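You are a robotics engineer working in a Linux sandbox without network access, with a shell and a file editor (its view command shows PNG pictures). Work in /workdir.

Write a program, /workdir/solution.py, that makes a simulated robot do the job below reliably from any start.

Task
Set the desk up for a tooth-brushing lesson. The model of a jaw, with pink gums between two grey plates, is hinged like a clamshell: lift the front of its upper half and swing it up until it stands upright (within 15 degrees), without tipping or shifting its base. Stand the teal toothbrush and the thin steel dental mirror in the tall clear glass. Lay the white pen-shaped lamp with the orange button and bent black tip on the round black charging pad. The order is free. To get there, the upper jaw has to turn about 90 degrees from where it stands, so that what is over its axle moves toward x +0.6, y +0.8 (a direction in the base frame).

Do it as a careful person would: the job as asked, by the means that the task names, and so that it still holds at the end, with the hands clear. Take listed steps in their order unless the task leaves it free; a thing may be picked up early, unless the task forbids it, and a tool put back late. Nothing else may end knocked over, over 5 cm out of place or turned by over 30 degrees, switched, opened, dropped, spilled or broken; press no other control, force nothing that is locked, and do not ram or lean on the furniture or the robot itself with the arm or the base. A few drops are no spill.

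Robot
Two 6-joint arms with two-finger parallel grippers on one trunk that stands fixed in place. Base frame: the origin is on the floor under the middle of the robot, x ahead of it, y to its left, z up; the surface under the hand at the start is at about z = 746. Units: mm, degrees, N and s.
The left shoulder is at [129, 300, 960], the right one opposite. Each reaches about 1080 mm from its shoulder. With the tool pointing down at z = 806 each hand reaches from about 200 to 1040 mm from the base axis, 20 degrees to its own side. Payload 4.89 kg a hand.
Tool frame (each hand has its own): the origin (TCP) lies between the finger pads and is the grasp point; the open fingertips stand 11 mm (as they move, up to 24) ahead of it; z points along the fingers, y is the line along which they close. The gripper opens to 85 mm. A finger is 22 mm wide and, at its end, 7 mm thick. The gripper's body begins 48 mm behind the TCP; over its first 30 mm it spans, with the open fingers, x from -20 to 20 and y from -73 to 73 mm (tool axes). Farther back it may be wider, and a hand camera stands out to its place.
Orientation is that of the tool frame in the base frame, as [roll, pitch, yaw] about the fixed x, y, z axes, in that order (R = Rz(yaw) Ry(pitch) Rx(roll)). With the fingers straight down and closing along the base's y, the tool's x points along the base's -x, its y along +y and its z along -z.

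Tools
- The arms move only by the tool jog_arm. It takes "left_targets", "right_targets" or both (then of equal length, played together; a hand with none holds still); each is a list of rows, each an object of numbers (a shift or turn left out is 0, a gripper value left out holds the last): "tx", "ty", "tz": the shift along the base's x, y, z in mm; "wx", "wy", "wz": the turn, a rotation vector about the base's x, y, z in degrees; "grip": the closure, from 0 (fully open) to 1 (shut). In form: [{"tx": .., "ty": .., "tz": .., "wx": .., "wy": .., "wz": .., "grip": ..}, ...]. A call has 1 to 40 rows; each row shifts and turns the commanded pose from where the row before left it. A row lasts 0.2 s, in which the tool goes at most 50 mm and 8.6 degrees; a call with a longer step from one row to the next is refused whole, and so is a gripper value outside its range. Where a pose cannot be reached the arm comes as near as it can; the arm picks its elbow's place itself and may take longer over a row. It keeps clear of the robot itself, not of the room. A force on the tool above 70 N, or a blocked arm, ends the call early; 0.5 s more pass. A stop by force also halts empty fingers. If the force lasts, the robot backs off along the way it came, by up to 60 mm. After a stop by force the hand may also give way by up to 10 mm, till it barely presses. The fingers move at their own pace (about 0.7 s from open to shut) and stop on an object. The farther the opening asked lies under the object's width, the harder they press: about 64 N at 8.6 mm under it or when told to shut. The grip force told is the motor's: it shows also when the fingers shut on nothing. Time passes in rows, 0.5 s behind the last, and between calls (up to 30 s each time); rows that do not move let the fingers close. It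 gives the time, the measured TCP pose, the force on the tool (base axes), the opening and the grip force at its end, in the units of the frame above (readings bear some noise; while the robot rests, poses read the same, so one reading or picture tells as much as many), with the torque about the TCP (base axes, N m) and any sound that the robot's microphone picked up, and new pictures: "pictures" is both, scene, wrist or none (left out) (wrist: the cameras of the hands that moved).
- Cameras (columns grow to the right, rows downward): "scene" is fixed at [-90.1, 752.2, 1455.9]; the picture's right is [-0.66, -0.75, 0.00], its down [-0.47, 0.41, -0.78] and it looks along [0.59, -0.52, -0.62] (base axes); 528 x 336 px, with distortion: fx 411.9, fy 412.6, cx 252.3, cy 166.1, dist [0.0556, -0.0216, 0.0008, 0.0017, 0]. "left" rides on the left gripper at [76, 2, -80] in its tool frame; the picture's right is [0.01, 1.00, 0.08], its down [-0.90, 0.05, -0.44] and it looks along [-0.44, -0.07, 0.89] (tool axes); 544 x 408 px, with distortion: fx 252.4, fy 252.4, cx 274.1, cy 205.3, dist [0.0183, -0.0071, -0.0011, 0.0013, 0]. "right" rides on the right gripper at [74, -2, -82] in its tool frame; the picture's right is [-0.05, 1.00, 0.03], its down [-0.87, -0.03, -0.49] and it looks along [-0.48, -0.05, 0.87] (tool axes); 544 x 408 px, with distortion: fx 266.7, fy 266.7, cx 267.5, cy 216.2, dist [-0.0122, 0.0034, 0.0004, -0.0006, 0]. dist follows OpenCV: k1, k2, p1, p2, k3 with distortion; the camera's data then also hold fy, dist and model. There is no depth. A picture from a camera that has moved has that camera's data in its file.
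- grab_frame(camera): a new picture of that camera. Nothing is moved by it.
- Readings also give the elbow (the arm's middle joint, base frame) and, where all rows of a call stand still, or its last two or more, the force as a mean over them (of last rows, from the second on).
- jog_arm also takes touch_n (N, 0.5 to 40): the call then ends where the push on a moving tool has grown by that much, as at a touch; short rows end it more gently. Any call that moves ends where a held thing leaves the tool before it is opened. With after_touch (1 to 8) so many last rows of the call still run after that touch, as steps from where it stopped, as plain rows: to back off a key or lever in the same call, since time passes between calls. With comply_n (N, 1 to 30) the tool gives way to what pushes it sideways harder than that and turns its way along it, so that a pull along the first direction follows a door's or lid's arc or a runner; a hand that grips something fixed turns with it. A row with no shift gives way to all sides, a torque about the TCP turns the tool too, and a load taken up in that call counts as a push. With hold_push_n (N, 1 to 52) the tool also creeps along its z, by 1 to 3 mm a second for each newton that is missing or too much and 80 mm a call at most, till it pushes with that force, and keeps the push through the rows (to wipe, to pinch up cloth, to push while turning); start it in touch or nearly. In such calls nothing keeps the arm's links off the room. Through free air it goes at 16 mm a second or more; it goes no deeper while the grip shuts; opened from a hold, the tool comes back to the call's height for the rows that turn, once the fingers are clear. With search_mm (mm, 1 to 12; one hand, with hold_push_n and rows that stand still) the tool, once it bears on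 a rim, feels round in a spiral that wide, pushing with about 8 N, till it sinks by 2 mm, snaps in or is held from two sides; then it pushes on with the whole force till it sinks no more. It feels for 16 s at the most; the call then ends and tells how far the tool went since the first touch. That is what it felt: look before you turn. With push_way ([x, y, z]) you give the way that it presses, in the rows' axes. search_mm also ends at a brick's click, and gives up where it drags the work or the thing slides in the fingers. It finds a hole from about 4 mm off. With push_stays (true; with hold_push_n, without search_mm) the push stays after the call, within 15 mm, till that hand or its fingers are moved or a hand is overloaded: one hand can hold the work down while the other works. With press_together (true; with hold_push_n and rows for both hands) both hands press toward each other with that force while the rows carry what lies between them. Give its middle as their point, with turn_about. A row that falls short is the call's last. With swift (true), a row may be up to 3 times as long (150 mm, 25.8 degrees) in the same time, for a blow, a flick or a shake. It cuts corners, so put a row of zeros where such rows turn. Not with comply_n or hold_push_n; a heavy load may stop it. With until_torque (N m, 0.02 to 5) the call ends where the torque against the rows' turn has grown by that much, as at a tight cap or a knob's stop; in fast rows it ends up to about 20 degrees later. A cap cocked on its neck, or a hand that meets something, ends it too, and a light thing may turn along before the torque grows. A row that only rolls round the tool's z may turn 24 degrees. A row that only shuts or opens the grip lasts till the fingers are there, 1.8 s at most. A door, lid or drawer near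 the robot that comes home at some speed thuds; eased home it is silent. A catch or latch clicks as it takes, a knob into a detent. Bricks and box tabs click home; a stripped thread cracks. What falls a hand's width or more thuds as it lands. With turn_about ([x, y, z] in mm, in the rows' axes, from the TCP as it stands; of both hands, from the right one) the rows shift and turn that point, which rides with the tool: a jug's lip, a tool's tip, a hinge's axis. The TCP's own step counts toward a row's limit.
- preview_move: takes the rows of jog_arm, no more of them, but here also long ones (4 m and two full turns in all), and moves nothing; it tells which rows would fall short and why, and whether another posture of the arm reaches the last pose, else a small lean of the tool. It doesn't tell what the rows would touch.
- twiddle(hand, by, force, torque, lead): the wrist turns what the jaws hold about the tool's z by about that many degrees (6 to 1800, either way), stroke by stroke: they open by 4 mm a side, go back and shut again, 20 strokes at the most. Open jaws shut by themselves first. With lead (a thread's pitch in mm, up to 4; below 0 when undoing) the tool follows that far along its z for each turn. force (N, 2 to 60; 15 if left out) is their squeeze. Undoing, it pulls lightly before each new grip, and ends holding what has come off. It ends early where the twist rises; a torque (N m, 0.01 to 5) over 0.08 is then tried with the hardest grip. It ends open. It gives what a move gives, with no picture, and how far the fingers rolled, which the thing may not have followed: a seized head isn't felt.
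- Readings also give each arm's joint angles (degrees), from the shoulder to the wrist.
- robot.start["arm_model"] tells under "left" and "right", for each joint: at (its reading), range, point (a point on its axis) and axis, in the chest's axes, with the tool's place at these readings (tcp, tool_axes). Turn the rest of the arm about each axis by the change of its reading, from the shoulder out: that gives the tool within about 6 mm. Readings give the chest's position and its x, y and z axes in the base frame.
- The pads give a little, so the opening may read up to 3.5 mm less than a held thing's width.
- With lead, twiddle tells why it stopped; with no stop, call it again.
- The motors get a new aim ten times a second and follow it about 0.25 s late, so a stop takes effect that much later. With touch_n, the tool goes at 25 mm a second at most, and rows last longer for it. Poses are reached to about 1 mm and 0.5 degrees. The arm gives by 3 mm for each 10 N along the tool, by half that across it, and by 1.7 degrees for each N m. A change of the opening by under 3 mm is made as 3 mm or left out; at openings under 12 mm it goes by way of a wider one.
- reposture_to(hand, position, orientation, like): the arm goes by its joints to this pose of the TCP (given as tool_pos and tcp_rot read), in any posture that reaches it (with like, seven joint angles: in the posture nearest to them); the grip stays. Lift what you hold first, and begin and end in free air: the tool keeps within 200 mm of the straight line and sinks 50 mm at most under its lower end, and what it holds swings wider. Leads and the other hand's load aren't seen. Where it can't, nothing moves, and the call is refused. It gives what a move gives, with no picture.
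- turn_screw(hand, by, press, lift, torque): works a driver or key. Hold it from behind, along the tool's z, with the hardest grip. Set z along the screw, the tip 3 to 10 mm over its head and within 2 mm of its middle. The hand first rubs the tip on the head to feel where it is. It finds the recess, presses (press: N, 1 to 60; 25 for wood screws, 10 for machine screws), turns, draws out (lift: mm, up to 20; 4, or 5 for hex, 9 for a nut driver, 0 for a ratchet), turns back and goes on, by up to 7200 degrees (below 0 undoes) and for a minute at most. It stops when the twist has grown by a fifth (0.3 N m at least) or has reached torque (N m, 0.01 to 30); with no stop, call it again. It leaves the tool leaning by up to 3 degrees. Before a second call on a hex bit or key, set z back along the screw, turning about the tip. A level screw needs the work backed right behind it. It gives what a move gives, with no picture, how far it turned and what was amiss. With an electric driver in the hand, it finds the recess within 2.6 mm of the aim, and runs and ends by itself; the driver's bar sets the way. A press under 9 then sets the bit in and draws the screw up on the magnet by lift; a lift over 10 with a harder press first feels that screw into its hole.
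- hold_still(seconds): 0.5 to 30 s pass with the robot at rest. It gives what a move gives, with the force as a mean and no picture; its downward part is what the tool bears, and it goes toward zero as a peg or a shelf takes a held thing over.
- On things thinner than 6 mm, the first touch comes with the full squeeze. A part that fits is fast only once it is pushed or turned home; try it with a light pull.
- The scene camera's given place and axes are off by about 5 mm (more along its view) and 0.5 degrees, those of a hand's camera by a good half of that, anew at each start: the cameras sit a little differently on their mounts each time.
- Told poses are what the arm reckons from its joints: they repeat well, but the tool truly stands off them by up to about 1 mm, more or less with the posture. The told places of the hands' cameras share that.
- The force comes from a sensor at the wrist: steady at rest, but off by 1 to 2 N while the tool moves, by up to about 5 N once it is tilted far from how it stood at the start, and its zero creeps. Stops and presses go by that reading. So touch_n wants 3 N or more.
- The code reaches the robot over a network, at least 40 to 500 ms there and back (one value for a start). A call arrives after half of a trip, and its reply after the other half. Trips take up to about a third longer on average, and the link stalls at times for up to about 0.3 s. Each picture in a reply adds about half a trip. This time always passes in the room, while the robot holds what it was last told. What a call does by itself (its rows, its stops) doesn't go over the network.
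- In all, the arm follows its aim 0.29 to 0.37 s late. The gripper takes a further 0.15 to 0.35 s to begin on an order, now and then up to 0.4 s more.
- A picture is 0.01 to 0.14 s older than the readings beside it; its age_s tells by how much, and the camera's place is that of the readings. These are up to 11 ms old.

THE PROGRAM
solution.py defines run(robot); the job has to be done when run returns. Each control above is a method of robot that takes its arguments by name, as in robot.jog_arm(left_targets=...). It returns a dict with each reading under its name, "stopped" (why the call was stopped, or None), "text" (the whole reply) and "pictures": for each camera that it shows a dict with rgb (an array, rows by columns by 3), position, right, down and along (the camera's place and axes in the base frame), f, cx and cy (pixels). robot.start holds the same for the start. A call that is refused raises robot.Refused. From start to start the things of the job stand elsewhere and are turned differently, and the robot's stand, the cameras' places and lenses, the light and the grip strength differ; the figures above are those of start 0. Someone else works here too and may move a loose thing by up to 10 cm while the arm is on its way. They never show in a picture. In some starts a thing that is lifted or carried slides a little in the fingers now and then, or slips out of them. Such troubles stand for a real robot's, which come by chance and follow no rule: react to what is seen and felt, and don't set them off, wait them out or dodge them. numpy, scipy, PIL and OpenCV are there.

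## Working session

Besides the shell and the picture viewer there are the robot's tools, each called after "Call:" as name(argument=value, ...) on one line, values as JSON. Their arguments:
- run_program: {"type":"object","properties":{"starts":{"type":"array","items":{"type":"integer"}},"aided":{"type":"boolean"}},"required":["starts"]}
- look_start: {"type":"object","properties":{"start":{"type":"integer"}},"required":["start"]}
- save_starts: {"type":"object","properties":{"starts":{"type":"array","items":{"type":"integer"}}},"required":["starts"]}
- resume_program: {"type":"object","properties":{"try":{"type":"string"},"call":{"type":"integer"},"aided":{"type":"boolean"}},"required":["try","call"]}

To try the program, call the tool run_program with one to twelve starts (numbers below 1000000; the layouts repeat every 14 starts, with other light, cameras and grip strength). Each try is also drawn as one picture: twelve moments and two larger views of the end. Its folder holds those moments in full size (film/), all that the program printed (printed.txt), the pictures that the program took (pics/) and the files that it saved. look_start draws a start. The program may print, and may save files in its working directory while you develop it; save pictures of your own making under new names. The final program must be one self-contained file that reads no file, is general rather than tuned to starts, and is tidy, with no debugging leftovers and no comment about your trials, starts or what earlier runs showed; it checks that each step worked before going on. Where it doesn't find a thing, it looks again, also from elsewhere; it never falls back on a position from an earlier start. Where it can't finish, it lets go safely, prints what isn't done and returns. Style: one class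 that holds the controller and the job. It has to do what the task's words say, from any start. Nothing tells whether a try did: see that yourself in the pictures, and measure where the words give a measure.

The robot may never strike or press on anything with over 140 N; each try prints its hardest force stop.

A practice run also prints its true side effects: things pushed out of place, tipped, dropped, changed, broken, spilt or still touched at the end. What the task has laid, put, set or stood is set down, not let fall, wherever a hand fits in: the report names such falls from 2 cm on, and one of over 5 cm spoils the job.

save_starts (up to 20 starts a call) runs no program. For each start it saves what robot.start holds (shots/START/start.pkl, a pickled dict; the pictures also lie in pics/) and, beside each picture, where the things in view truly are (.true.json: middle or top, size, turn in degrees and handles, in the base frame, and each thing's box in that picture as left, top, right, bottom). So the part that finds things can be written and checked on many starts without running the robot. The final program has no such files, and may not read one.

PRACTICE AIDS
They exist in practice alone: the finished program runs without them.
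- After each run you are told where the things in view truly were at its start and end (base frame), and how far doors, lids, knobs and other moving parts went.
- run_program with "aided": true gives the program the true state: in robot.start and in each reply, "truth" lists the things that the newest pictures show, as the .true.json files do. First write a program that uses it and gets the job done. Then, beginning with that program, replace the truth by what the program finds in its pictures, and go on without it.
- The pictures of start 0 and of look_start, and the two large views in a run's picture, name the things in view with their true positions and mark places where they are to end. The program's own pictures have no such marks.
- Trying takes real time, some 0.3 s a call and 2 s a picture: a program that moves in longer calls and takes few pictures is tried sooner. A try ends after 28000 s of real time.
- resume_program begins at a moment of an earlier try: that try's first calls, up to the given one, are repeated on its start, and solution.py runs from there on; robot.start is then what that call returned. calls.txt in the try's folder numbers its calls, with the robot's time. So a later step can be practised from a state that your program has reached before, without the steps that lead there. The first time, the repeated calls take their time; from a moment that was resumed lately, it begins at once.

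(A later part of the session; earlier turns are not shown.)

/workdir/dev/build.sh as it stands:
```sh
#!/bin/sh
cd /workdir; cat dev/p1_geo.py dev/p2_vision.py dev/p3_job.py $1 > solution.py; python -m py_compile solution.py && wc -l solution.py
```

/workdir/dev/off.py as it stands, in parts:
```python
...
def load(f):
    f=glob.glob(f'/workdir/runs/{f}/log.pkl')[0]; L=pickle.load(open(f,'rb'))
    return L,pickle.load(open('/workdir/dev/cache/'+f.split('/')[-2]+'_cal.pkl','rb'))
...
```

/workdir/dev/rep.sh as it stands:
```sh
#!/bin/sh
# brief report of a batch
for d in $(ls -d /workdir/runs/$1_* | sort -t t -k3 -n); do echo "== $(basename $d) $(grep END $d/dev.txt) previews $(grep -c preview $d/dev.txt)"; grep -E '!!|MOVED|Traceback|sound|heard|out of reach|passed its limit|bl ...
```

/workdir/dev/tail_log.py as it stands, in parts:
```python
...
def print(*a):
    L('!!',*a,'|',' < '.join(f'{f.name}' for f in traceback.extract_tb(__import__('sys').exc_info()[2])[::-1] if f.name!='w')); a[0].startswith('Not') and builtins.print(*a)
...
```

```bash
cd /workdir && sed -n 265,530p dev/p3_job.py
```

```text
        for name in ("tray", "glass", "jaw", *LONG_THINGS):
            found = find(views, name, self.level_of(name), *WORK_AREA, self.vacant)[0]
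            if found.score > 0.6 * LOOKS[name].enough:
                self.places[name] = found.pose
        if "glass" not in self.places:
            self.locate("glass")

    def look_of(self, name):
        return "lower jaw" if name == "jaw" and self.jaw_angle > 5 else name

    def level_of(self, name):
        """The desk's frame, raised to about where a resting thing's own frame lies."""
        height = LONG_THINGS[name].axis_height + 2 if name in LONG_THINGS else HINGE_HEIGHT * (name == "jaw")
        return self.desk @ shift(z=height)

    def floor_under(self, point):
        """The height of what a thing would lie on at this point."""
        if np.linalg.norm((point - self.places["pad"][:3, 3])[:2]) < PAD_RADIUS:
            return self.desk[2, 3] + PAD_HEIGHT
        if "tray" in self.places and np.all(np.abs(carry(inverse(self.places["tray"]), [point])[0, :2]) < TRAY_HALF):
            return self.desk[2, 3] + TRAY_FLOOR
        return self.desk[2, 3]

    def vacant(self, name, poses):
        """For each pose, whether a long thing can lie there, rather than in another thing or off the desk."""
        if name not in LONG_THINGS or "glass" not in self.places:
            return np.ones(len(poses), bool)
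        points = carry(poses, rod_balls(name, np.eye(4))[:, :3])
        gaps = np.min([distance_to(obstacle, points) for obstacle in self.obstacles((name, "desk", "pad"))], axis=0)
        return (np.mean(gaps < 3, axis=1) < 0.45) & (carry(inverse(self.desk), points.mean(axis=1))[:, 0] > DESK_FRONT)

    def inspect(self, name, guess):
        """Looks for a thing around a guessed pose, from both sides. Returns the views that show it, if any do."""
        look = self.look_of(name)
        for _ in range(2):
            middle, across = carry(guess, [LOOKS[name].middle])[0], guess[:3, 1]
            slant = 0.3 if name in LONG_THINGS else 0.6
            views = [self.look(middle, 220 if name in LONG_THINGS else 260, [EZ + side * slant * across],
                               [across, -across] if name in LONG_THINGS else []) for side in (1, -1)]
            level = self.level_of(name)
            if name in LONG_THINGS:
                level[2, 3] += self.floor_under(middle) - self.desk[2, 3] - 2
            around = carry(inverse(self.desk), [middle])[0, :2]
            fits = [settle(views, look, guess), *find(views, look, level, around - 230, around + 230, self.vacant)]
            if name in LONG_THINGS and max(result.score for result in fits) < LOOKS[look].enough:
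                fits = [settle_aslant(views, look, result.pose) for result in fits]
            found = max(fits, key=lambda result: result.score)
            if found.score > LOOKS[look].enough and gap_between(guess, found.pose)[0] < 45:
                self.places[name] = found.pose
                return views
            if found.score > 0.6 * LOOKS[look].enough:
                guess = found.pose
        return []

    def locate(self, name):
        """Looks for a thing where it was last seen, then all over the desk. Returns the views that show it."""
        views = self.inspect(name, self.places[name]) if name in self.places else []
        if not views:
            if name != "pad":
                self.places.pop(name, None)
            for guess in find(self.overview(), self.look_of(name), self.level_of(name), *WORK_AREA, self.vacant)[:2]:
                views = views or self.inspect(name, guess.pose)
        if not views:
            raise RuntimeError(f"the {name} is not to be seen")
        return views

    def confirm(self, name, views, look=None):
        """Makes sure that a thing still is where it was, and returns its pose as these views show it."""
        found = settle(views, look or name, self.places[name])
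        if found.score < 0.85 * LOOKS[look or name].enough:
            raise RuntimeError(f"the {name} is no longer where it was")
        return found.pose

    # ------------------------------------------------------------ picking and placing

    def holder_of(self, name):
        return next((hand for hand, load in self.loads.items() if load and load.name == name), None)

    def holds(self, hand, name):
        """Whether the fingers stand as far apart as they do on that thing."""
        least, most = LONG_THINGS[name].widths
        return least < self.opening(hand) < most

    def check_load(self, hand):
        if not self.holds(hand, self.loads[hand].name):
            raise RuntimeError(f"the {self.loads[hand].name} has left the fingers")

    def plan_pick(self, name):
        """Ways to take a lying thing across its body, with the fingertips down on what it lies on."""
        thing, place, plans = LONG_THINGS[name], self.places[name], []
        onward = [self.over_pad()] if name == "lamp" else []
        for opening in thing.openings:
            options = []
            for (order, along), flip, pitch, lean in product(
                    enumerate(thing.grips), (0, 180), both_signs(0, 12, 22, 30, 38, 45), both_signs(*thing.leans)):
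                spot = place @ shift(along)
                spot[2, 3] = self.floor_under(spot[:3, 3]) + FINGER_HALF_WIDTH * np.sin(np.radians(abs(pitch))) \
                    + (opening / 2 + 7) * np.sin(np.radians(abs(lean)))
                grasp = spot @ turn(EX, 180 + lean) @ turn(EY, pitch) @ flat_pose(0.2 * pitch, 0, -FINGERTIP, flip)
                poses = np.array([shift(z=45) @ grasp, shift(z=20) @ grasp, grasp, *onward])
                cost = 3 * order + 0.5 * abs(pitch) + 20 * abs(lean) / thing.radius + thing.openings[0] - opening
                options += [Record(cost=cost + 0.03 * np.linalg.norm(poses[-1, :3, 3] - self.arms[hand].base)
                                   - 2 * grasp[:3, 0] @ self.pose(hand)[:3, 0],
                                   hand=hand, poses=poses, grasp=grasp, lean=lean, opening=opening) for hand in HANDS]
            plans += self.rank(options, 5 + thing.radius, 0.5, opening=opening, ignore=(name, "desk", "pad"))
        return sorted(plans, key=lambda plan: plan.cost)

    def pick(self, name):
        """Picks a lying thing up, and returns the hand that holds it."""
        views = self.locate(name)
        roll = lamp_roll(views, self.places[name]) if name == "lamp" else 0
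        plan = self.approach(self.plan_pick(name))
        hand, place = plan.hand, self.confirm(name, [self.snap(plan.hand)], "held lamp" if roll else name)
        grasp = place @ inverse(self.places[name]) @ plan.grasp
        grasp[2, 3] = plan.grasp[2, 3]
        self.set_fingers(hand, plan.opening)
        self.move(hand, shift(z=28) @ grasp)
        if not self.feel(hand, shift(z=5) @ grasp, 3.0, 4.0):
            self.feel(hand, shift(z=-7) @ grasp)
        if self.pose(hand)[2, 3] > grasp[2, 3] + 2 + LONG_THINGS[name].radius:
            self.let_go(hand, plan.opening, plan.poses[0])
            raise RuntimeError(f"the fingers met something beside the {name}")
        self.set_fingers(hand, 0)
        if not self.holds(hand, name):
            self.let_go(hand, plan.opening, plan.poses[0])
            raise RuntimeError(f"the fingers missed the {name}")
        held = inverse(self.pose(hand)) @ place @ turn(EX, roll + plan.lean / 2)
        held[1, 3] = 0
        self.loads[hand] = Record(name=name, pose=held, as_taken=held, by_head=False)
        del self.places[name]
        self.follow(hand, straight(self.pose(hand), shift(z=45) @ self.pose(hand), 10.0))
        self.check_load(hand)
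        return hand

    def set_down(self, hand, places):
        """Lays what a hand holds down at the best of some places (cost, pose), feeling for the ground."""
        load = self.loads[hand]
        options = [Record(cost=cost, hand=hand, place=place,
                          poses=np.array([shift(z=32) @ place, place]) @ inverse(load.pose)) for cost, place in places]
        lifted = self.rank(options, 40, 3, opening=self.opening(hand) + 16, ignore=("pad", "desk"))
        plan = self.approach([plan for plan in lifted[:150] if self.room(hand, plan.poses[:1])[0] > 22])
        self.check_load(hand)
        if not self.feel(hand, shift(z=6) @ plan.poses[1], 2.5):
            self.feel(hand, shift(z=-10) @ plan.poses[1])
        self.check_load(hand)
        self.places[load.name] = flat_pose(*plan.place[:3, 3], yaw_of(plan.place))
        self.let_go(hand, self.opening(hand) + 16, shift(z=60) @ self.pose(hand))

    # ------------------------------------------------------------ the jaw

    def measure_jaw(self):
        """Finds where the jaw stands and how far it is open."""
        views, angles = self.locate("jaw"), np.arange(97.0)
        scores = agreement(views, "upper jaw", np.array([self.places["jaw"] @ turn(EY, a) for a in angles]))
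        if scores.max() < LOOKS["upper jaw"].enough:
            raise RuntimeError("the upper jaw is not to be seen")
        angle = angles[np.argmax(scores)]
        self.jaw_angle = angle if angle > 2 else 0.0

    def arc(self, hold, goal, count):
        """The poses of a tool that holds the upper plate's front while this swings to an angle.
        Under way it turns a little ahead and bears on the hinge, so that a stiff one cannot lift the base."""
        angles = np.linspace(self.jaw_angle, goal, count)
        leads = np.minimum(3 + (angles - angles[0]) / 16, np.interp(angles, (40, 90), (5.5, 1)))
        pushes = np.interp(angles, (30, 80), (0, 4))
        leads[0] = pushes[0] = 0
        return np.array([self.places["jaw"] @ turn(EY, angle) @ shift(*PLATE_FRONT + push * EX) @ turn(EY, lead) @ hold
                         for angle, lead, push in zip(angles, leads, pushes)])

    def plan_swing(self):
        """Ways to take the front of the upper plate by its sides and swing it upright, or else half way."""
        goals = [UPRIGHT, UPRIGHT - 5] + [UPRIGHT / 2] * int(self.jaw_angle < UPRIGHT / 4)
        options = []
        for goal, slant, flip in product(goals, range(0, 101, 4), (0, 180)):
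            hold = turn(EY, 180 - slant) @ flat_pose(0, 0, -8, flip)
            clear = shift(*CLEAR_OF_PLATE) @ hold
            (before, after), arc = self.arc(clear, goal, 2), self.arc(hold, goal, 10)
            poses = np.array([before, *arc, after])
            cost = 30 * poses[:, 2, 2].max() + UPRIGHT - goal
            options += [Record(cost=cost + 0.01 * np.linalg.norm(before[:3, 3] - self.pose(hand)[:3, 3]),
                               hand=hand, poses=poses, hold=hold, goal=goal)
                        for hand in HANDS if np.abs(np.diff(posture(self.arms[hand], poses).roll)).max() < 60]
        return self.rank(options, 20, 2, opening=PLATE_OPENING, ignore=("jaw",))

    def swing_jaw(self):
        plan = self.approach(self.plan_swing())
        hand, (before, take) = plan.hand, plan.poses[:2]
        if not self.jaw_angle:
            self.confirm("jaw", [self.snap(hand)])
        self.set_fingers(hand, PLATE_OPENING)
        if not self.feel(hand, take, 4.0, 4.0):
            self.move(hand, take)
            self.set_fingers(hand, 0)
        if abs(self.opening(hand) - PLATE_WIDTH) > 5:
            self.let_go(hand, PLATE_OPENING, before)
            raise RuntimeError("the fingers missed the upper jaw")
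        self.jog(hand, rows_of(self.arc(plan.hold, plan.goal, 37)) + [REST], touch_n=30.0)
        self.jaw_angle = min(self.jaw_angle + gap_between(take, self.pose(hand))[1], plan.goal)
        self.let_go(hand, PLATE_OPENING, self.pose(hand) @ inverse(take) @ before)

    def open_jaw(self):
        self.measure_jaw()
        while self.jaw_angle < UPRIGHT - 10:
            before = self.jaw_angle
            self.swing_jaw()
            self.measure_jaw()
            if self.jaw_angle < before + 4:
                raise RuntimeError(f"the jaw stays open by only {self.jaw_angle:.0f} degrees")

    # ------------------------------------------------------------ handing over

    def measure_load(self, hand, next_poses=None):
        """Finds how a long thing sits in the fingers, with the other hand looking from the side."""
        load, tool = self.loads[hand], self.pose(hand)
        name, rod = "held " + load.name, tool @ load.as_taken
        target = carry(rod, [30 * EX if load.by_head else LOOKS[name].middle])[0]
        ways = [unit(way * tool[:3, 1] + 0.35 * EZ) for way in (1, -1)]
        side = self.look(target, 210, ways, hands=[OTHER[hand]], clear_of=next_poses)
        views = [side, self.snap(hand)]
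        self.check_load(hand)
        pinch = frame(carry(tool, [16 * EZ])[0], np.cross(rod[:3, 0], tool[:3, 1]), rod[:3, 0])
        rough, slide, skew = (0, 11, 6) if load.by_head else (30, 30, 0)
        found = fit([side], name, rod, (rough, 0, 12, 0, 24, 0), (3, 0, 3, 0, 1.5, 0), pivot=pinch)
        found = fit(views, name, found.pose, (slide, 1, 1, 0, 1, skew), 1.2, pivot=pinch)
        if found.score < LOOKS[name].enough:
            raise RuntimeError(f"the {load.name} is not to be seen in the fingers")
        load.pose = inverse(tool) @ found.pose

    def side_holds(self, giver, sides=(0, 90, 180, 270)):
        """Tool poses, in a held thing's frame, that take it across, clear of the giver's gripper.
        They come from the given sides: 0 is from below, 180 from above."""
        load, holds = self.loads[giver], []
        middles, radii = np.hsplit(gripper_balls(HANDOVER_OPENING), [3])
        for side, flip in product(sides, (0, 180)):
            poses = np.array([shift(along) @ turn(EX, side) @ flat_pose(0, 0, -12, flip)
                              for along in LONG_THINGS[load.name].side_grips])
            gaps = least_gaps((carry(load.pose @ poses, middles), radii[:, 0]), (middles[None], radii[:, 0]))
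            holds += list(poses[gaps > 14][:1])
        return holds

    def free_space(self, spots):
        """How far these points are from the things on the desk and from its edge, seen from above."""
        local = carry(inverse(self.desk), spots)
        below = spots - np.outer(local[:, 2] - 10, EZ)
        return np.min([local[:, 0] - DESK_FRONT]
                      + [distance_to(obstacle, below) for obstacle in self.obstacles(("desk",))], axis=0)

    def plan_handover(self, giver, holds):
        """Places where the giver can hold its rod out, each with the hold that the other hand takes there."""
        taker, load = OTHER[giver], self.loads[giver]
        middle = np.mean(LONG_THINGS[load.name].ends)
        toward = unit(self.arms[taker].base - self.arms[giver].base)
        attitudes = []
        for around, tilt, roll in product(both_signs(0, 25, 50), (45, 60, 30, 80), (0, 90, 180, 270)):
            tool = turn(EZ, around) @ frame((0, 0, 0), -EZ, toward) @ turn(EY, tilt) @ turn(EZ, roll)
            tool = shift(*-carry(tool @ load.pose, [middle * EX])[0]) @ tool
            for hold in holds:
                pointing = (tool @ load.pose @ hold)[:3, 2]
                if pointing[2] < 0.2 and pointing @ toward < -0.2:
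                    cost = 0.1 * abs(around) + 20 * (pointing[2] + 1) ** 2 + 20 * (tool[2, 2] + 1) ** 2
                    attitudes.append(Record(cost=cost, tool=tool, hold=hold))
        local = np.array(list(product(range(-440, 161, 60), range(0, 701, 70), (130, 190, 260, 340))))
        spots = carry(self.desk, local)
        spot_costs = 0.3 * np.maximum(DESK_FRONT + 140 - local[:, 0], 0) + 0.1 * local[:, 2] \
            + 0.2 * np.maximum(100 - self.free_space(spots), 0) + 8 * self.setbacks * self.chance.random(len(spots)) \
            + 0.02 * np.linalg.norm(spots - self.pose(giver)[:3, 3], axis=1)
```

```bash
cd /workdir && dev/build.sh dev/tail_log.py && ls runs | tail -8 && ls runs/019_start62 && cat dev/f.sh
```

```text
1553 solution.py
019_start61
019_start62
019_start63
019_start64
019_start65
019_start66
019_start67
020_start51
calls.txt
film
film.png
pics
printed.txt
solution.py
f () 
{ 
    sed -e 's/stopped in row \([0-9]*\) ([a-z]* hand): the force on the tool changed.*/touch r\1/' -e 's/; the commanded pose is now the measured one//' -e 's/ gf=[0-9.]*//' -e 's/ | .*//' | grep -v ' ended ' | cut -c1-200
}
```

Call:
run_program(starts=[62,56,58,51], aided=true)

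```text
start 62: the program ran to its end; ended at 426 s after 213 calls; force stops 0; side effects: none; picture: runs/021_start62/film.png
truly, at the start (base frame, mm): upper jaw middle [450.0, 233.0, 807.0], turned to -0.0 degrees (shut 0.0, open 95.0); toothbrush middle [345.0, 325.0, 767.0], turned 91.0 degrees; tall glass middle [561.0, 73.0, 829.0], turned -130.0 degrees; mouth mirror middle [425.0, 600.0, 767.0], turned 110.0 degrees; curing light middle [445.0, 138.0, 770.0], turned 8.0 degrees; charging pad top [512.0, -108.0, 771.0], turned -85.0 degrees; curing light button middle [443.0, 142.0, 783.0], slid to -0.0 (shut 0.0, open 2.0); charging pad middle [512.0, -108.0, 765.0], turned -85.0 degrees; jaw model middle [458.0, 234.0, 784.0], turned -87.0 degrees; microwave start button middle [479.0, 842.0, 968.0], slid to -0.0 (shut 0.0, open 2.0)
truly, at the end (base frame, mm): upper jaw middle [497.0, 236.0, 855.0], turned to 83.1 degrees (shut 0.0, open 95.0); toothbrush middle [565.0, 65.0, 858.0], turned 61.0 degrees; tall glass middle [561.0, 73.0, 829.0], turned -130.0 degrees; mouth mirror middle [556.0, 89.0, 843.0], turned 99.0 degrees; curing light middle [515.0, -124.0, 782.0], turned -67.0 degrees; charging pad top [512.0, -108.0, 771.0], turned -86.0 degrees; bath lid middle [535.0, -377.0, 955.0], turned -85.0 degrees; microwave start button middle [479.0, 842.0, 968.0], slid to -0.0 (shut 0.0, open 2.0); ultrasonic bath middle [535.0, -377.0, 849.0], turned -85.0 degrees; microwave stop button middle [475.0, 886.0, 968.0], slid to -0.0 (shut 0.0, open 2.0); ultrasonic bath timer knob middle [441.0, -418.0, 791.0], turned to 0.0 degrees (shut 0.0, open 270.0); curing light button middle [518.0, -121.0, 794.0], slid to -0.0 (shut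 0.0, open 2.0); ultrasonic bath power button middle [452.0, -478.0, 785.0], slid to -0.0 (shut 0.0, open 2.0); charging pad middle [512.0, -108.0, 765.0], turned -86.0 degrees
truly, parts that move: upper jaw turns from 0 (shut) to 95 (open) degrees: -0 at the start, -0 to 83.1 on the way, 83.1 at the end; curing light button slides from 0 (shut) to 2 (open) mm: -0 at the start, -0 to -0 on the way, -0 at the end; microwave start button slides from 0 (shut) to 2 (open) mm: -0 at the start, -0 to -0 on the way, -0 at the end; sterilising start button slides from 0 (shut) to 2 (open) mm: -0 at the start, -0 to -0 on the way, -0 at the end; mixing time dial turns from -50 (shut) to 50 (open) degrees: -50 at the start, -50 to -50 on the way, -50 at the end; microwave stop button slides from 0 (shut) to 2 (open) mm: -0 at the start, -0 to -0 on the way, -0 at the end; sterilising box drawer slides from 0 (shut) to 125 (open) mm: 0 at the start, 0 to 0 on the way, 0 at the end; mixer start button slides from 0 (shut) to 2 (open) mm: -0 at the start, -0 to -0 on the way, -0 at the end

start 56: the program ran to its end; ended at 445 s after 231 calls; force stops 0; side effects: none; picture: runs/021_start56/film.png
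truly, at the start (base frame, mm): upper jaw middle [460.0, 198.0, 793.0], turned to -0.0 degrees (shut 0.0, open 95.0); toothbrush middle [406.0, 385.0, 753.0], turned 156.0 degrees; tall glass middle [639.0, 174.0, 816.0], turned 39.0 degrees; mouth mirror middle [433.0, 570.0, 753.0], turned 96.0 degrees; curing light middle [611.0, 65.0, 757.0], turned -3.0 degrees; charging pad top [539.0, -119.0, 757.0], turned -84.0 degrees; sterilising start button middle [730.0, 497.0, 853.0], slid to -0.0 (shut 0.0, open 2.0); mixing time dial middle [693.0, 383.0, 815.0], turned to -50.0 degrees (shut -50.0, open 50.0); microwave start button middle [488.0, 830.0, 955.0], slid to -0.0 (shut 0.0, open 2.0); cement capsule middle [524.0, 394.0, 753.0], turned 159.0 degrees; cement capsule middle [585.0, 471.0, 753.0], turned 147.0 degrees; capsule mixer hood middle [786.0, 347.0, 860.0], turned to -0.0 degrees (shut 0.0, open 85.0)
truly, at the end (base frame, mm): upper jaw middle [490.0, 240.0, 842.0], turned to 90.4 degrees (shut 0.0, open 95.0); toothbrush middle [644.0, 171.0, 845.0], turned 151.0 degrees; tall glass middle [639.0, 174.0, 816.0], turned 39.0 degrees; mouth mirror middle [623.0, 179.0, 830.0], turned 174.0 degrees; curing light middle [541.0, -133.0, 768.0], turned -63.0 degrees; charging pad top [540.0, -119.0, 757.0], turned -84.0 degrees; bath lid middle [568.0, -388.0, 941.0], turned -84.0 degrees; ultrasonic bath middle [568.0, -388.0, 836.0], turned -84.0 degrees; jaw model middle [463.0, 205.0, 771.0], turned -37.0 degrees; ultrasonic bath timer knob middle [475.0, -431.0, 778.0], turned to 0.0 degrees (shut 0.0, open 270.0); curing light button middle [544.0, -130.0, 781.0], slid to -0.0 (shut 0.0, open 2.0); cement capsule middle [569.0, 297.0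, 753.0], turned -168.0 degrees; cement capsule middle [524.0, 394.0, 753.0], turned 159.0 degrees; mixer start button middle [706.0, 289.0, 810.0], slid to -0.0 (shut 0.0, open 2.0); mixing time dial middle [693.0, 383.0, 815.0], turned to -50.0 degrees (shut -50.0, open 50.0); charging pad middle [540.0, -119.0, 751.0], turned -84.0 degrees
truly, parts that move: upper jaw turns from 0 (shut) to 95 (open) degrees: -0 at the start, -0 to 90.4 on the way, 90.4 at the end; sterilising start button slides from 0 (shut) to 2 (open) mm: -0 at the start, -0 to -0 on the way, -0 at the end; mixing time dial turns from -50 (shut) to 50 (open) degrees: -50 at the start, -50 to -50 on the way, -50 at the end; microwave start button slides from 0 (shut) to 2 (open) mm: -0 at the start, -0 to -0 on the way, -0 at the end; capsule mixer hood turns from 0 (shut) to 85 (open) degrees: -0 at the start, -0 to -0 on the way, -0 at the end; sterilising box drawer slides from 0 (shut) to 125 (open) mm: 0 at the start, 0 to 0 on the way, 0 at the end; mixer start button slides from 0 (shut) to 2 (open) mm: -0 at the start, -0 to -0 on the way, -0 at the end; curing light button slides from 0 (shut) to 2 (open) mm: -0 at the start, -0 to -0 on the way, -0 at the end

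start 58: the program ran to its end; ended at 416 s after 228 calls; force stops 0; side effects: none; picture: runs/021_start58/film.png
truly, at the start (base frame, mm): upper jaw middle [458.0, 146.0, 801.0], turned to -0.0 degrees (shut 0.0, open 95.0); toothbrush middle [385.0, 199.0, 761.0], turned 91.0 degrees; tall glass middle [381.0, 35.0, 823.0], turned 36.0 degrees; mouth mirror middle [479.0, 505.0, 761.0], turned 77.0 degrees; curing light middle [556.0, 56.0, 764.0], turned -7.0 degrees; charging pad top [478.0, -196.0, 765.0], turned -94.0 degrees; microwave time dial middle [578.0, 771.0, 1070.0], turned to 0.0 degrees (shut 0.0, open 330.0); charging pad middle [478.0, -196.0, 759.0], turned -94.0 degrees; microwave start button middle [586.0, 748.0, 963.0], slid to -0.0 (shut 0.0, open 2.0); curing light button middle [556.0, 60.0, 777.0], slid to -0.0 (shut 0.0, open 2.0); sterilising start button middle [769.0, 380.0, 861.0], slid to -0.0 (shut 0.0, open 2.0); bath lid middle [461.0, -466.0, 949.0], turned -94.0 degrees; charging pad plug middle [939.0, -148.0, 953.0], turned -94.0 degrees; wax heat dial middle [729.0, 33.0, 780.0], turned to 0.0 degrees (shut 0.0, open 120.0); mixing time dial middle [713.0, 273.0, 823.0], turned to -50.0 degrees (shut -50.0, open 50.0); microwave stop button middle [589.0, 792.0, 963.0], slid to -0.0 (shut 0.0, open 2.0)
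truly, at the end (base frame, mm): upper jaw middle [508.0, 142.0, 850.0], turned to 90.7 degrees (shut 0.0, open 95.0); toothbrush middle [380.0, 40.0, 853.0], turned 131.0 degrees; tall glass middle [381.0, 35.0, 823.0], turned 36.0 degrees; mouth mirror middle [388.0, 29.0, 836.0], turned -114.0 degrees; curing light middle [485.0, -177.0, 776.0], turned 82.0 degrees; charging pad top [478.0, -196.0, 765.0], turned -94.0 degrees; microwave time dial middle [578.0, 771.0, 1070.0], turned to 0.0 degrees (shut 0.0, open 330.0); bath lid middle [461.0, -466.0, 949.0], turned -94.0 degrees; microwave stop button middle [589.0, 792.0, 963.0], slid to -0.0 (shut 0.0, open 2.0); ultrasonic bath middle [461.0, -466.0, 843.0], turned -94.0 degrees; curing light button middle [481.0, -178.0, 789.0], slid to -0.0 (shut 0.0, open 2.0); charging pad middle [478.0, -196.0, 759.0], turned -94.0 degrees; ultrasonic bath timer knob middle [363.0, -493.0, 785.0], turned to 0.0 degrees (shut 0.0, open 270.0)
truly, parts that move: upper jaw turns from 0 (shut) to 95 (open) degrees: -0 at the start, -0 to 90.8 on the way, 90.7 at the end; microwave time dial turns from 0 (shut) to 330 (open) degrees: 0 at the start, 0 to 0 on the way, 0 at the end; microwave start button slides from 0 (shut) to 2 (open) mm: -0 at the start, -0 to -0 on the way, -0 at the end; curing light button slides from 0 (shut) to 2 (open) mm: -0 at the start, -0 to -0 on the way, -0 at the end; sterilising start button slides from 0 (shut) to 2 (open) mm: -0 at the start, -0 to -0 on the way, -0 at the end; wax heat dial turns from 0 (shut) to 120 (open) degrees: 0 at the start, 0 to 0 on the way, 0 at the end; mixing time dial turns from -50 (shut) to 50 (open) degrees: -50 at the start, -50 to -50 on the way, -50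 at the end; microwave stop button slides from 0 (shut) to 2 (open) mm: -0 at the start, -0 to -0 on the way, -0 at the end

start 51: the program ran to its end; ended at 454 s after 230 calls; force stops 0; side effects: none; picture: runs/021_start51/film.png
truly, at the start (base frame, mm): upper jaw middle [463.0, 179.0, 794.0], turned to -0.0 degrees (shut 0.0, open 95.0); toothbrush middle [455.0, 357.0, 754.0], turned 119.0 degrees; tall glass middle [603.0, 32.0, 816.0], turned 166.0 degrees; mouth mirror middle [442.0, 557.0, 754.0], turned 61.0 degrees; curing light middle [413.0, 70.0, 757.0], turned -10.0 degrees; charging pad top [500.0, -151.0, 758.0], turned -89.0 degrees; microwave time dial middle [522.0, 821.0, 1063.0], turned to 0.0 degrees (shut 0.0, open 330.0); microwave start button middle [532.0, 799.0, 955.0], slid to -0.0 (shut 0.0, open 2.0); curing light button middle [412.0, 74.0, 770.0], slid to -0.0 (shut 0.0, open 2.0); microwave stop button middle [531.0, 843.0, 955.0], slid to -0.0 (shut 0.0, open 2.0); charging pad middle [500.0, -151.0, 752.0], turned -89.0 degrees; jaw model middle [470.0, 184.0, 771.0], turned -57.0 degrees; bath lid middle [505.0, -421.0, 942.0], turned -89.0 degrees
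truly, at the end (base frame, mm): upper jaw middle [507.0, 208.0, 842.0], turned to 91.7 degrees (shut 0.0, open 95.0); toothbrush middle [612.0, 25.0, 845.0], turned 60.0 degrees; tall glass middle [603.0, 32.0, 816.0], turned 166.0 degrees; mouth mirror middle [598.0, 38.0, 830.0], turned 4.0 degrees; curing light middle [503.0, -168.0, 769.0], turned -70.0 degrees; charging pad top [500.0, -151.0, 758.0], turned -89.0 degrees; bath lid middle [505.0, -421.0, 942.0], turned -89.0 degrees; cement capsule middle [534.0, 335.0, 753.0], turned 153.0 degrees; cement capsule middle [574.0, 389.0, 753.0], turned -171.0 degrees; cement capsule middle [574.0, 357.0, 753.0], turned -171.0 degrees; mixing time dial middle [696.0, 336.0, 816.0], turned to -50.0 degrees (shut -50.0, open 50.0); sterilising start button middle [744.0, 446.0, 854.0], slid to -0.0 (shut 0.0, open 2.0); cement capsule middle [581.0, 273.0, 753.0], turned -122.0 degrees; instrument tray middle [430.0, 556.0, 753.0], turned 165.0 degrees; ultrasonic bath middle [505.0, -421.0, 836.0], turned -89.0 degrees; jaw model middle [470.0, 183.0, 771.0], turned -57.0 degrees
truly, parts that move: upper jaw turns from 0 (shut) to 95 (open) degrees: -0 at the start, -0 to 91.7 on the way, 91.7 at the end; microwave time dial turns from 0 (shut) to 330 (open) degrees: 0 at the start, 0 to 0 on the way, 0 at the end; microwave start button slides from 0 (shut) to 2 (open) mm: -0 at the start, -0 to -0 on the way, -0 at the end; curing light button slides from 0 (shut) to 2 (open) mm: -0 at the start, -0 to -0 on the way, -0 at the end; microwave stop button slides from 0 (shut) to 2 (open) mm: -0 at the start, -0 to -0 on the way, -0 at the end; sterilising start button slides from 0 (shut) to 2 (open) mm: -0 at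 the start, -0 to -0 on the way, -0 at the end; mixing time dial turns from -50 (shut) to 50 (open) degrees: -50 at the start, -50 to -50 on the way, -50 at the end; sterilising box drawer slides from 0 (shut) to 125 (open) mm: 0 at the start, 0 to 0 on the way, 0 at the end
```

```bash
cd /workdir && dev/rep.sh 021 220 20; for s in 62 56 58 51; do echo == $s; grep -E "measure_jaw|open_jaw|inspect jaw|confirm jaw" runs/021_start$s/dev.txt | cut -c1-220; done; python - <<'E'
import pickle,numpy as np
for s in (62,56,58,51):
    log=pickle.load(open(f'/workdir/runs/021_start{s}/log.pkl','rb'))
    last=None
    for e in log:
        u=e['T'].get('upper jaw',{}); b=e['T'].get('jaw model',{})
        cur=(u.get('now'),tuple(u.get('pivot',())),tuple(b.get('centre',())),b.get('yaw'),b.get('tilt'))
        if cur!=last: print(s,e['n'],e['tag'],cur); last=cur
E
```

```text
== 021_start51 END t 454.2 cpu 68 pics 51 previews 0
      1    MOVED instrument tray [427.0, 557.0, 753.0] 164.0 -> [430.0, 556.0, 753.0] 165.0 tilt 0 calls 104..115
== 021_start56 END t 445.0 cpu 68 pics 52 previews 0
      1    MOVED jaw model [466.0, 205.0, 771.0] -37.0 -> [463.0, 205.0, 771.0] -37.0 tilt 0 calls 65..76
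      1 !! Setback: the fingers missed the mirror | pick < stand < <lambda> < attempt
      1    MOVED mouth mirror [433.0, 570.0, 753.0] 96.0 -> [400.0, 572.0, 753.0] 94.0 tilt 0 calls 88..99
      1    MOVED instrument tray [406.0, 581.0, 753.0] -162.0 -> [403.0, 582.0, 753.0] -163.0 tilt 0 calls 88..99
== 021_start58 END t 416.5 cpu 69 pics 52 previews 0
      1    [40] t=87.2 right ask=nan w=0.0 gf=42.5 pos=[537.0, 63.2, 819.9] F=[-0.2, -0.2, 0.0] stopped in row 5 (right hand): the held thing left the tool; the commanded pose is now the measured one 
      1 !! Setback: stopped in row 5 (right hand): the held thing left the tool; the commanded pose is now the measured one | follow < pick < lay_lamp < attempt
      1    MOVED mouth mirror [386.0, 32.0, 835.0] -90.0 -> [388.0, 29.0, 836.0] -114.0 tilt 79 calls 199..205
== 021_start62 END t 425.5 cpu 66 pics 49 previews 0
== 62
[61] t=131.4 p15 inspect jaw True [('jaw', 0.81)] [-0.6  0.7 -0.1 -0.1]
[61] t=131.4 p15 measure_jaw 0.0 -0.0 [('jaw', 0.81)]
[64] t=139.0 p16 confirm jaw [('jaw', 0.73)] [-2.9  0.1 -0.1 -0.2]
[79] t=171.0 p18 inspect jaw True [('lower jaw', 0.87)] [-1.4  0.8  0.7 -0.1]
[79] t=171.0 p18 measure_jaw 83.0 83.1 [('lower jaw', 0.87)]
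[79] t=171.0 p18 open_jaw ended None cpu 46
== 56
[60] t=120.4 p15 inspect jaw True [('jaw', 0.73)] [0.4 1.5 0.5 0.8]
[60] t=120.4 p15 measure_jaw 0.0 -0.0 [('jaw', 0.73)]
[65] t=131.5 p16 confirm jaw [('jaw', 0.56)] [-1.1  0.   0.5 -0.2]
[79] t=162.5 p18 inspect jaw True [('lower jaw', 0.85)] [-0.8  0.1 -1.7 -0.2]
[79] t=162.5 p18 measure_jaw 91.0 90.4 [('lower jaw', 0.85)]
[79] t=162.5 p18 open_jaw ended None cpu 46
== 58
[77] t=149.2 p18 inspect jaw True [('jaw', 0.81)] [-0.4  0.5  0.6  0. ]
[77] t=149.2 p18 measure_jaw 0.0 -0.0 [('jaw', 0.81)]
[80] t=154.7 p19 confirm jaw [('jaw', 0.61)] [-1.5  0.8  0.6  0.3]
[94] t=184.1 p21 inspect jaw True [('lower jaw', 0.9)] [-1.1  0.7  0.6  0.1]
[94] t=184.1 p21 measure_jaw 91.0 90.7 [('lower jaw', 0.9)]
[94] t=184.1 p21 open_jaw ended None cpu 49
== 51
[61] t=123.1 p15 inspect jaw True [('jaw', 0.74)] [-0.4  0.   0.6  0.6]
[61] t=123.1 p15 measure_jaw 0.0 -0.0 [('jaw', 0.74)]
[64] t=128.3 p16 confirm jaw [('jaw', 0.59)] [-1.   0.3  0.6  0.4]
[78] t=158.8 p18 inspect jaw True [('lower jaw', 0.84)] [-0.1  0.4  0.3  0.1]
[78] t=158.8 p18 measure_jaw 79.0 79.8 [('lower jaw', 0.84)]
[95] t=193.7 p20 inspect jaw True [('lower jaw', 0.85)] [ 0.5  0.   1.5 -0. ]
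[95] t=193.7 p20 measure_jaw 92.0 91.7 [('lower jaw', 0.85)]
[95] t=193.7 p20 open_jaw ended None cpu 48
62 1 survey (-0.0, (500.0, 236.0, 805.0), (458.0, 234.0, 784.0), -87.0, 0)
62 76 open_jaw/measure_jaw/locate/inspect (83.1, (501.0, 236.0, 805.0), (459.0, 234.0, 784.0), -87.0, 0)
56 1 survey (-0.0, (491.0, 238.0, 792.0), (), None, None)
56 14 survey/overview (-0.0, (491.0, 238.0, 792.0), (466.0, 205.0, 771.0), -37.0, 0)
56 76 open_jaw/measure_jaw/locate/inspect (90.4, (488.0, 238.0, 792.0), (463.0, 205.0, 771.0), -37.0, 0)
58 1 survey (-0.0, (508.0, 142.0, 799.0), (), None, None)
58 9 survey/overview (-0.0, (508.0, 142.0, 799.0), (466.0, 145.0, 778.0), -94.0, 0)
58 91 open_jaw/measure_jaw/locate/inspect (90.7, (506.0, 142.0, 799.0), (464.0, 145.0, 778.0), -94.0, 0)
51 1 survey (-0.0, (505.0, 207.0, 792.0), (470.0, 184.0, 771.0), -57.0, 0)
51 75 open_jaw/measure_jaw/locate/inspect (79.8, (505.0, 207.0, 792.0), (470.0, 184.0, 771.0), -57.0, 0)
51 92 open_jaw/measure_jaw/locate/inspect (91.7, (504.0, 206.0, 792.0), (470.0, 183.0, 771.0), -57.0, 0)
```

```bash
cd /workdir && dev/build.sh && cp solution.py dev/solution_022.py && grep -nE "open\(|pickle|truth|dev\.txt|import " solution.py; tail -5 solution.py; awk 'length>120' solution.py | wc -l
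```

```text
1460 solution.py
8:from itertools import combinations, product
9:from types import SimpleNamespace as Record
11:import cv2
12:import numpy as np
13:from scipy import fft, ndimage, optimize
14:from scipy.spatial.transform import Rotation
            print("Not done: taking the hands clear")


def run(robot):
    Lesson(robot).work()
0
```

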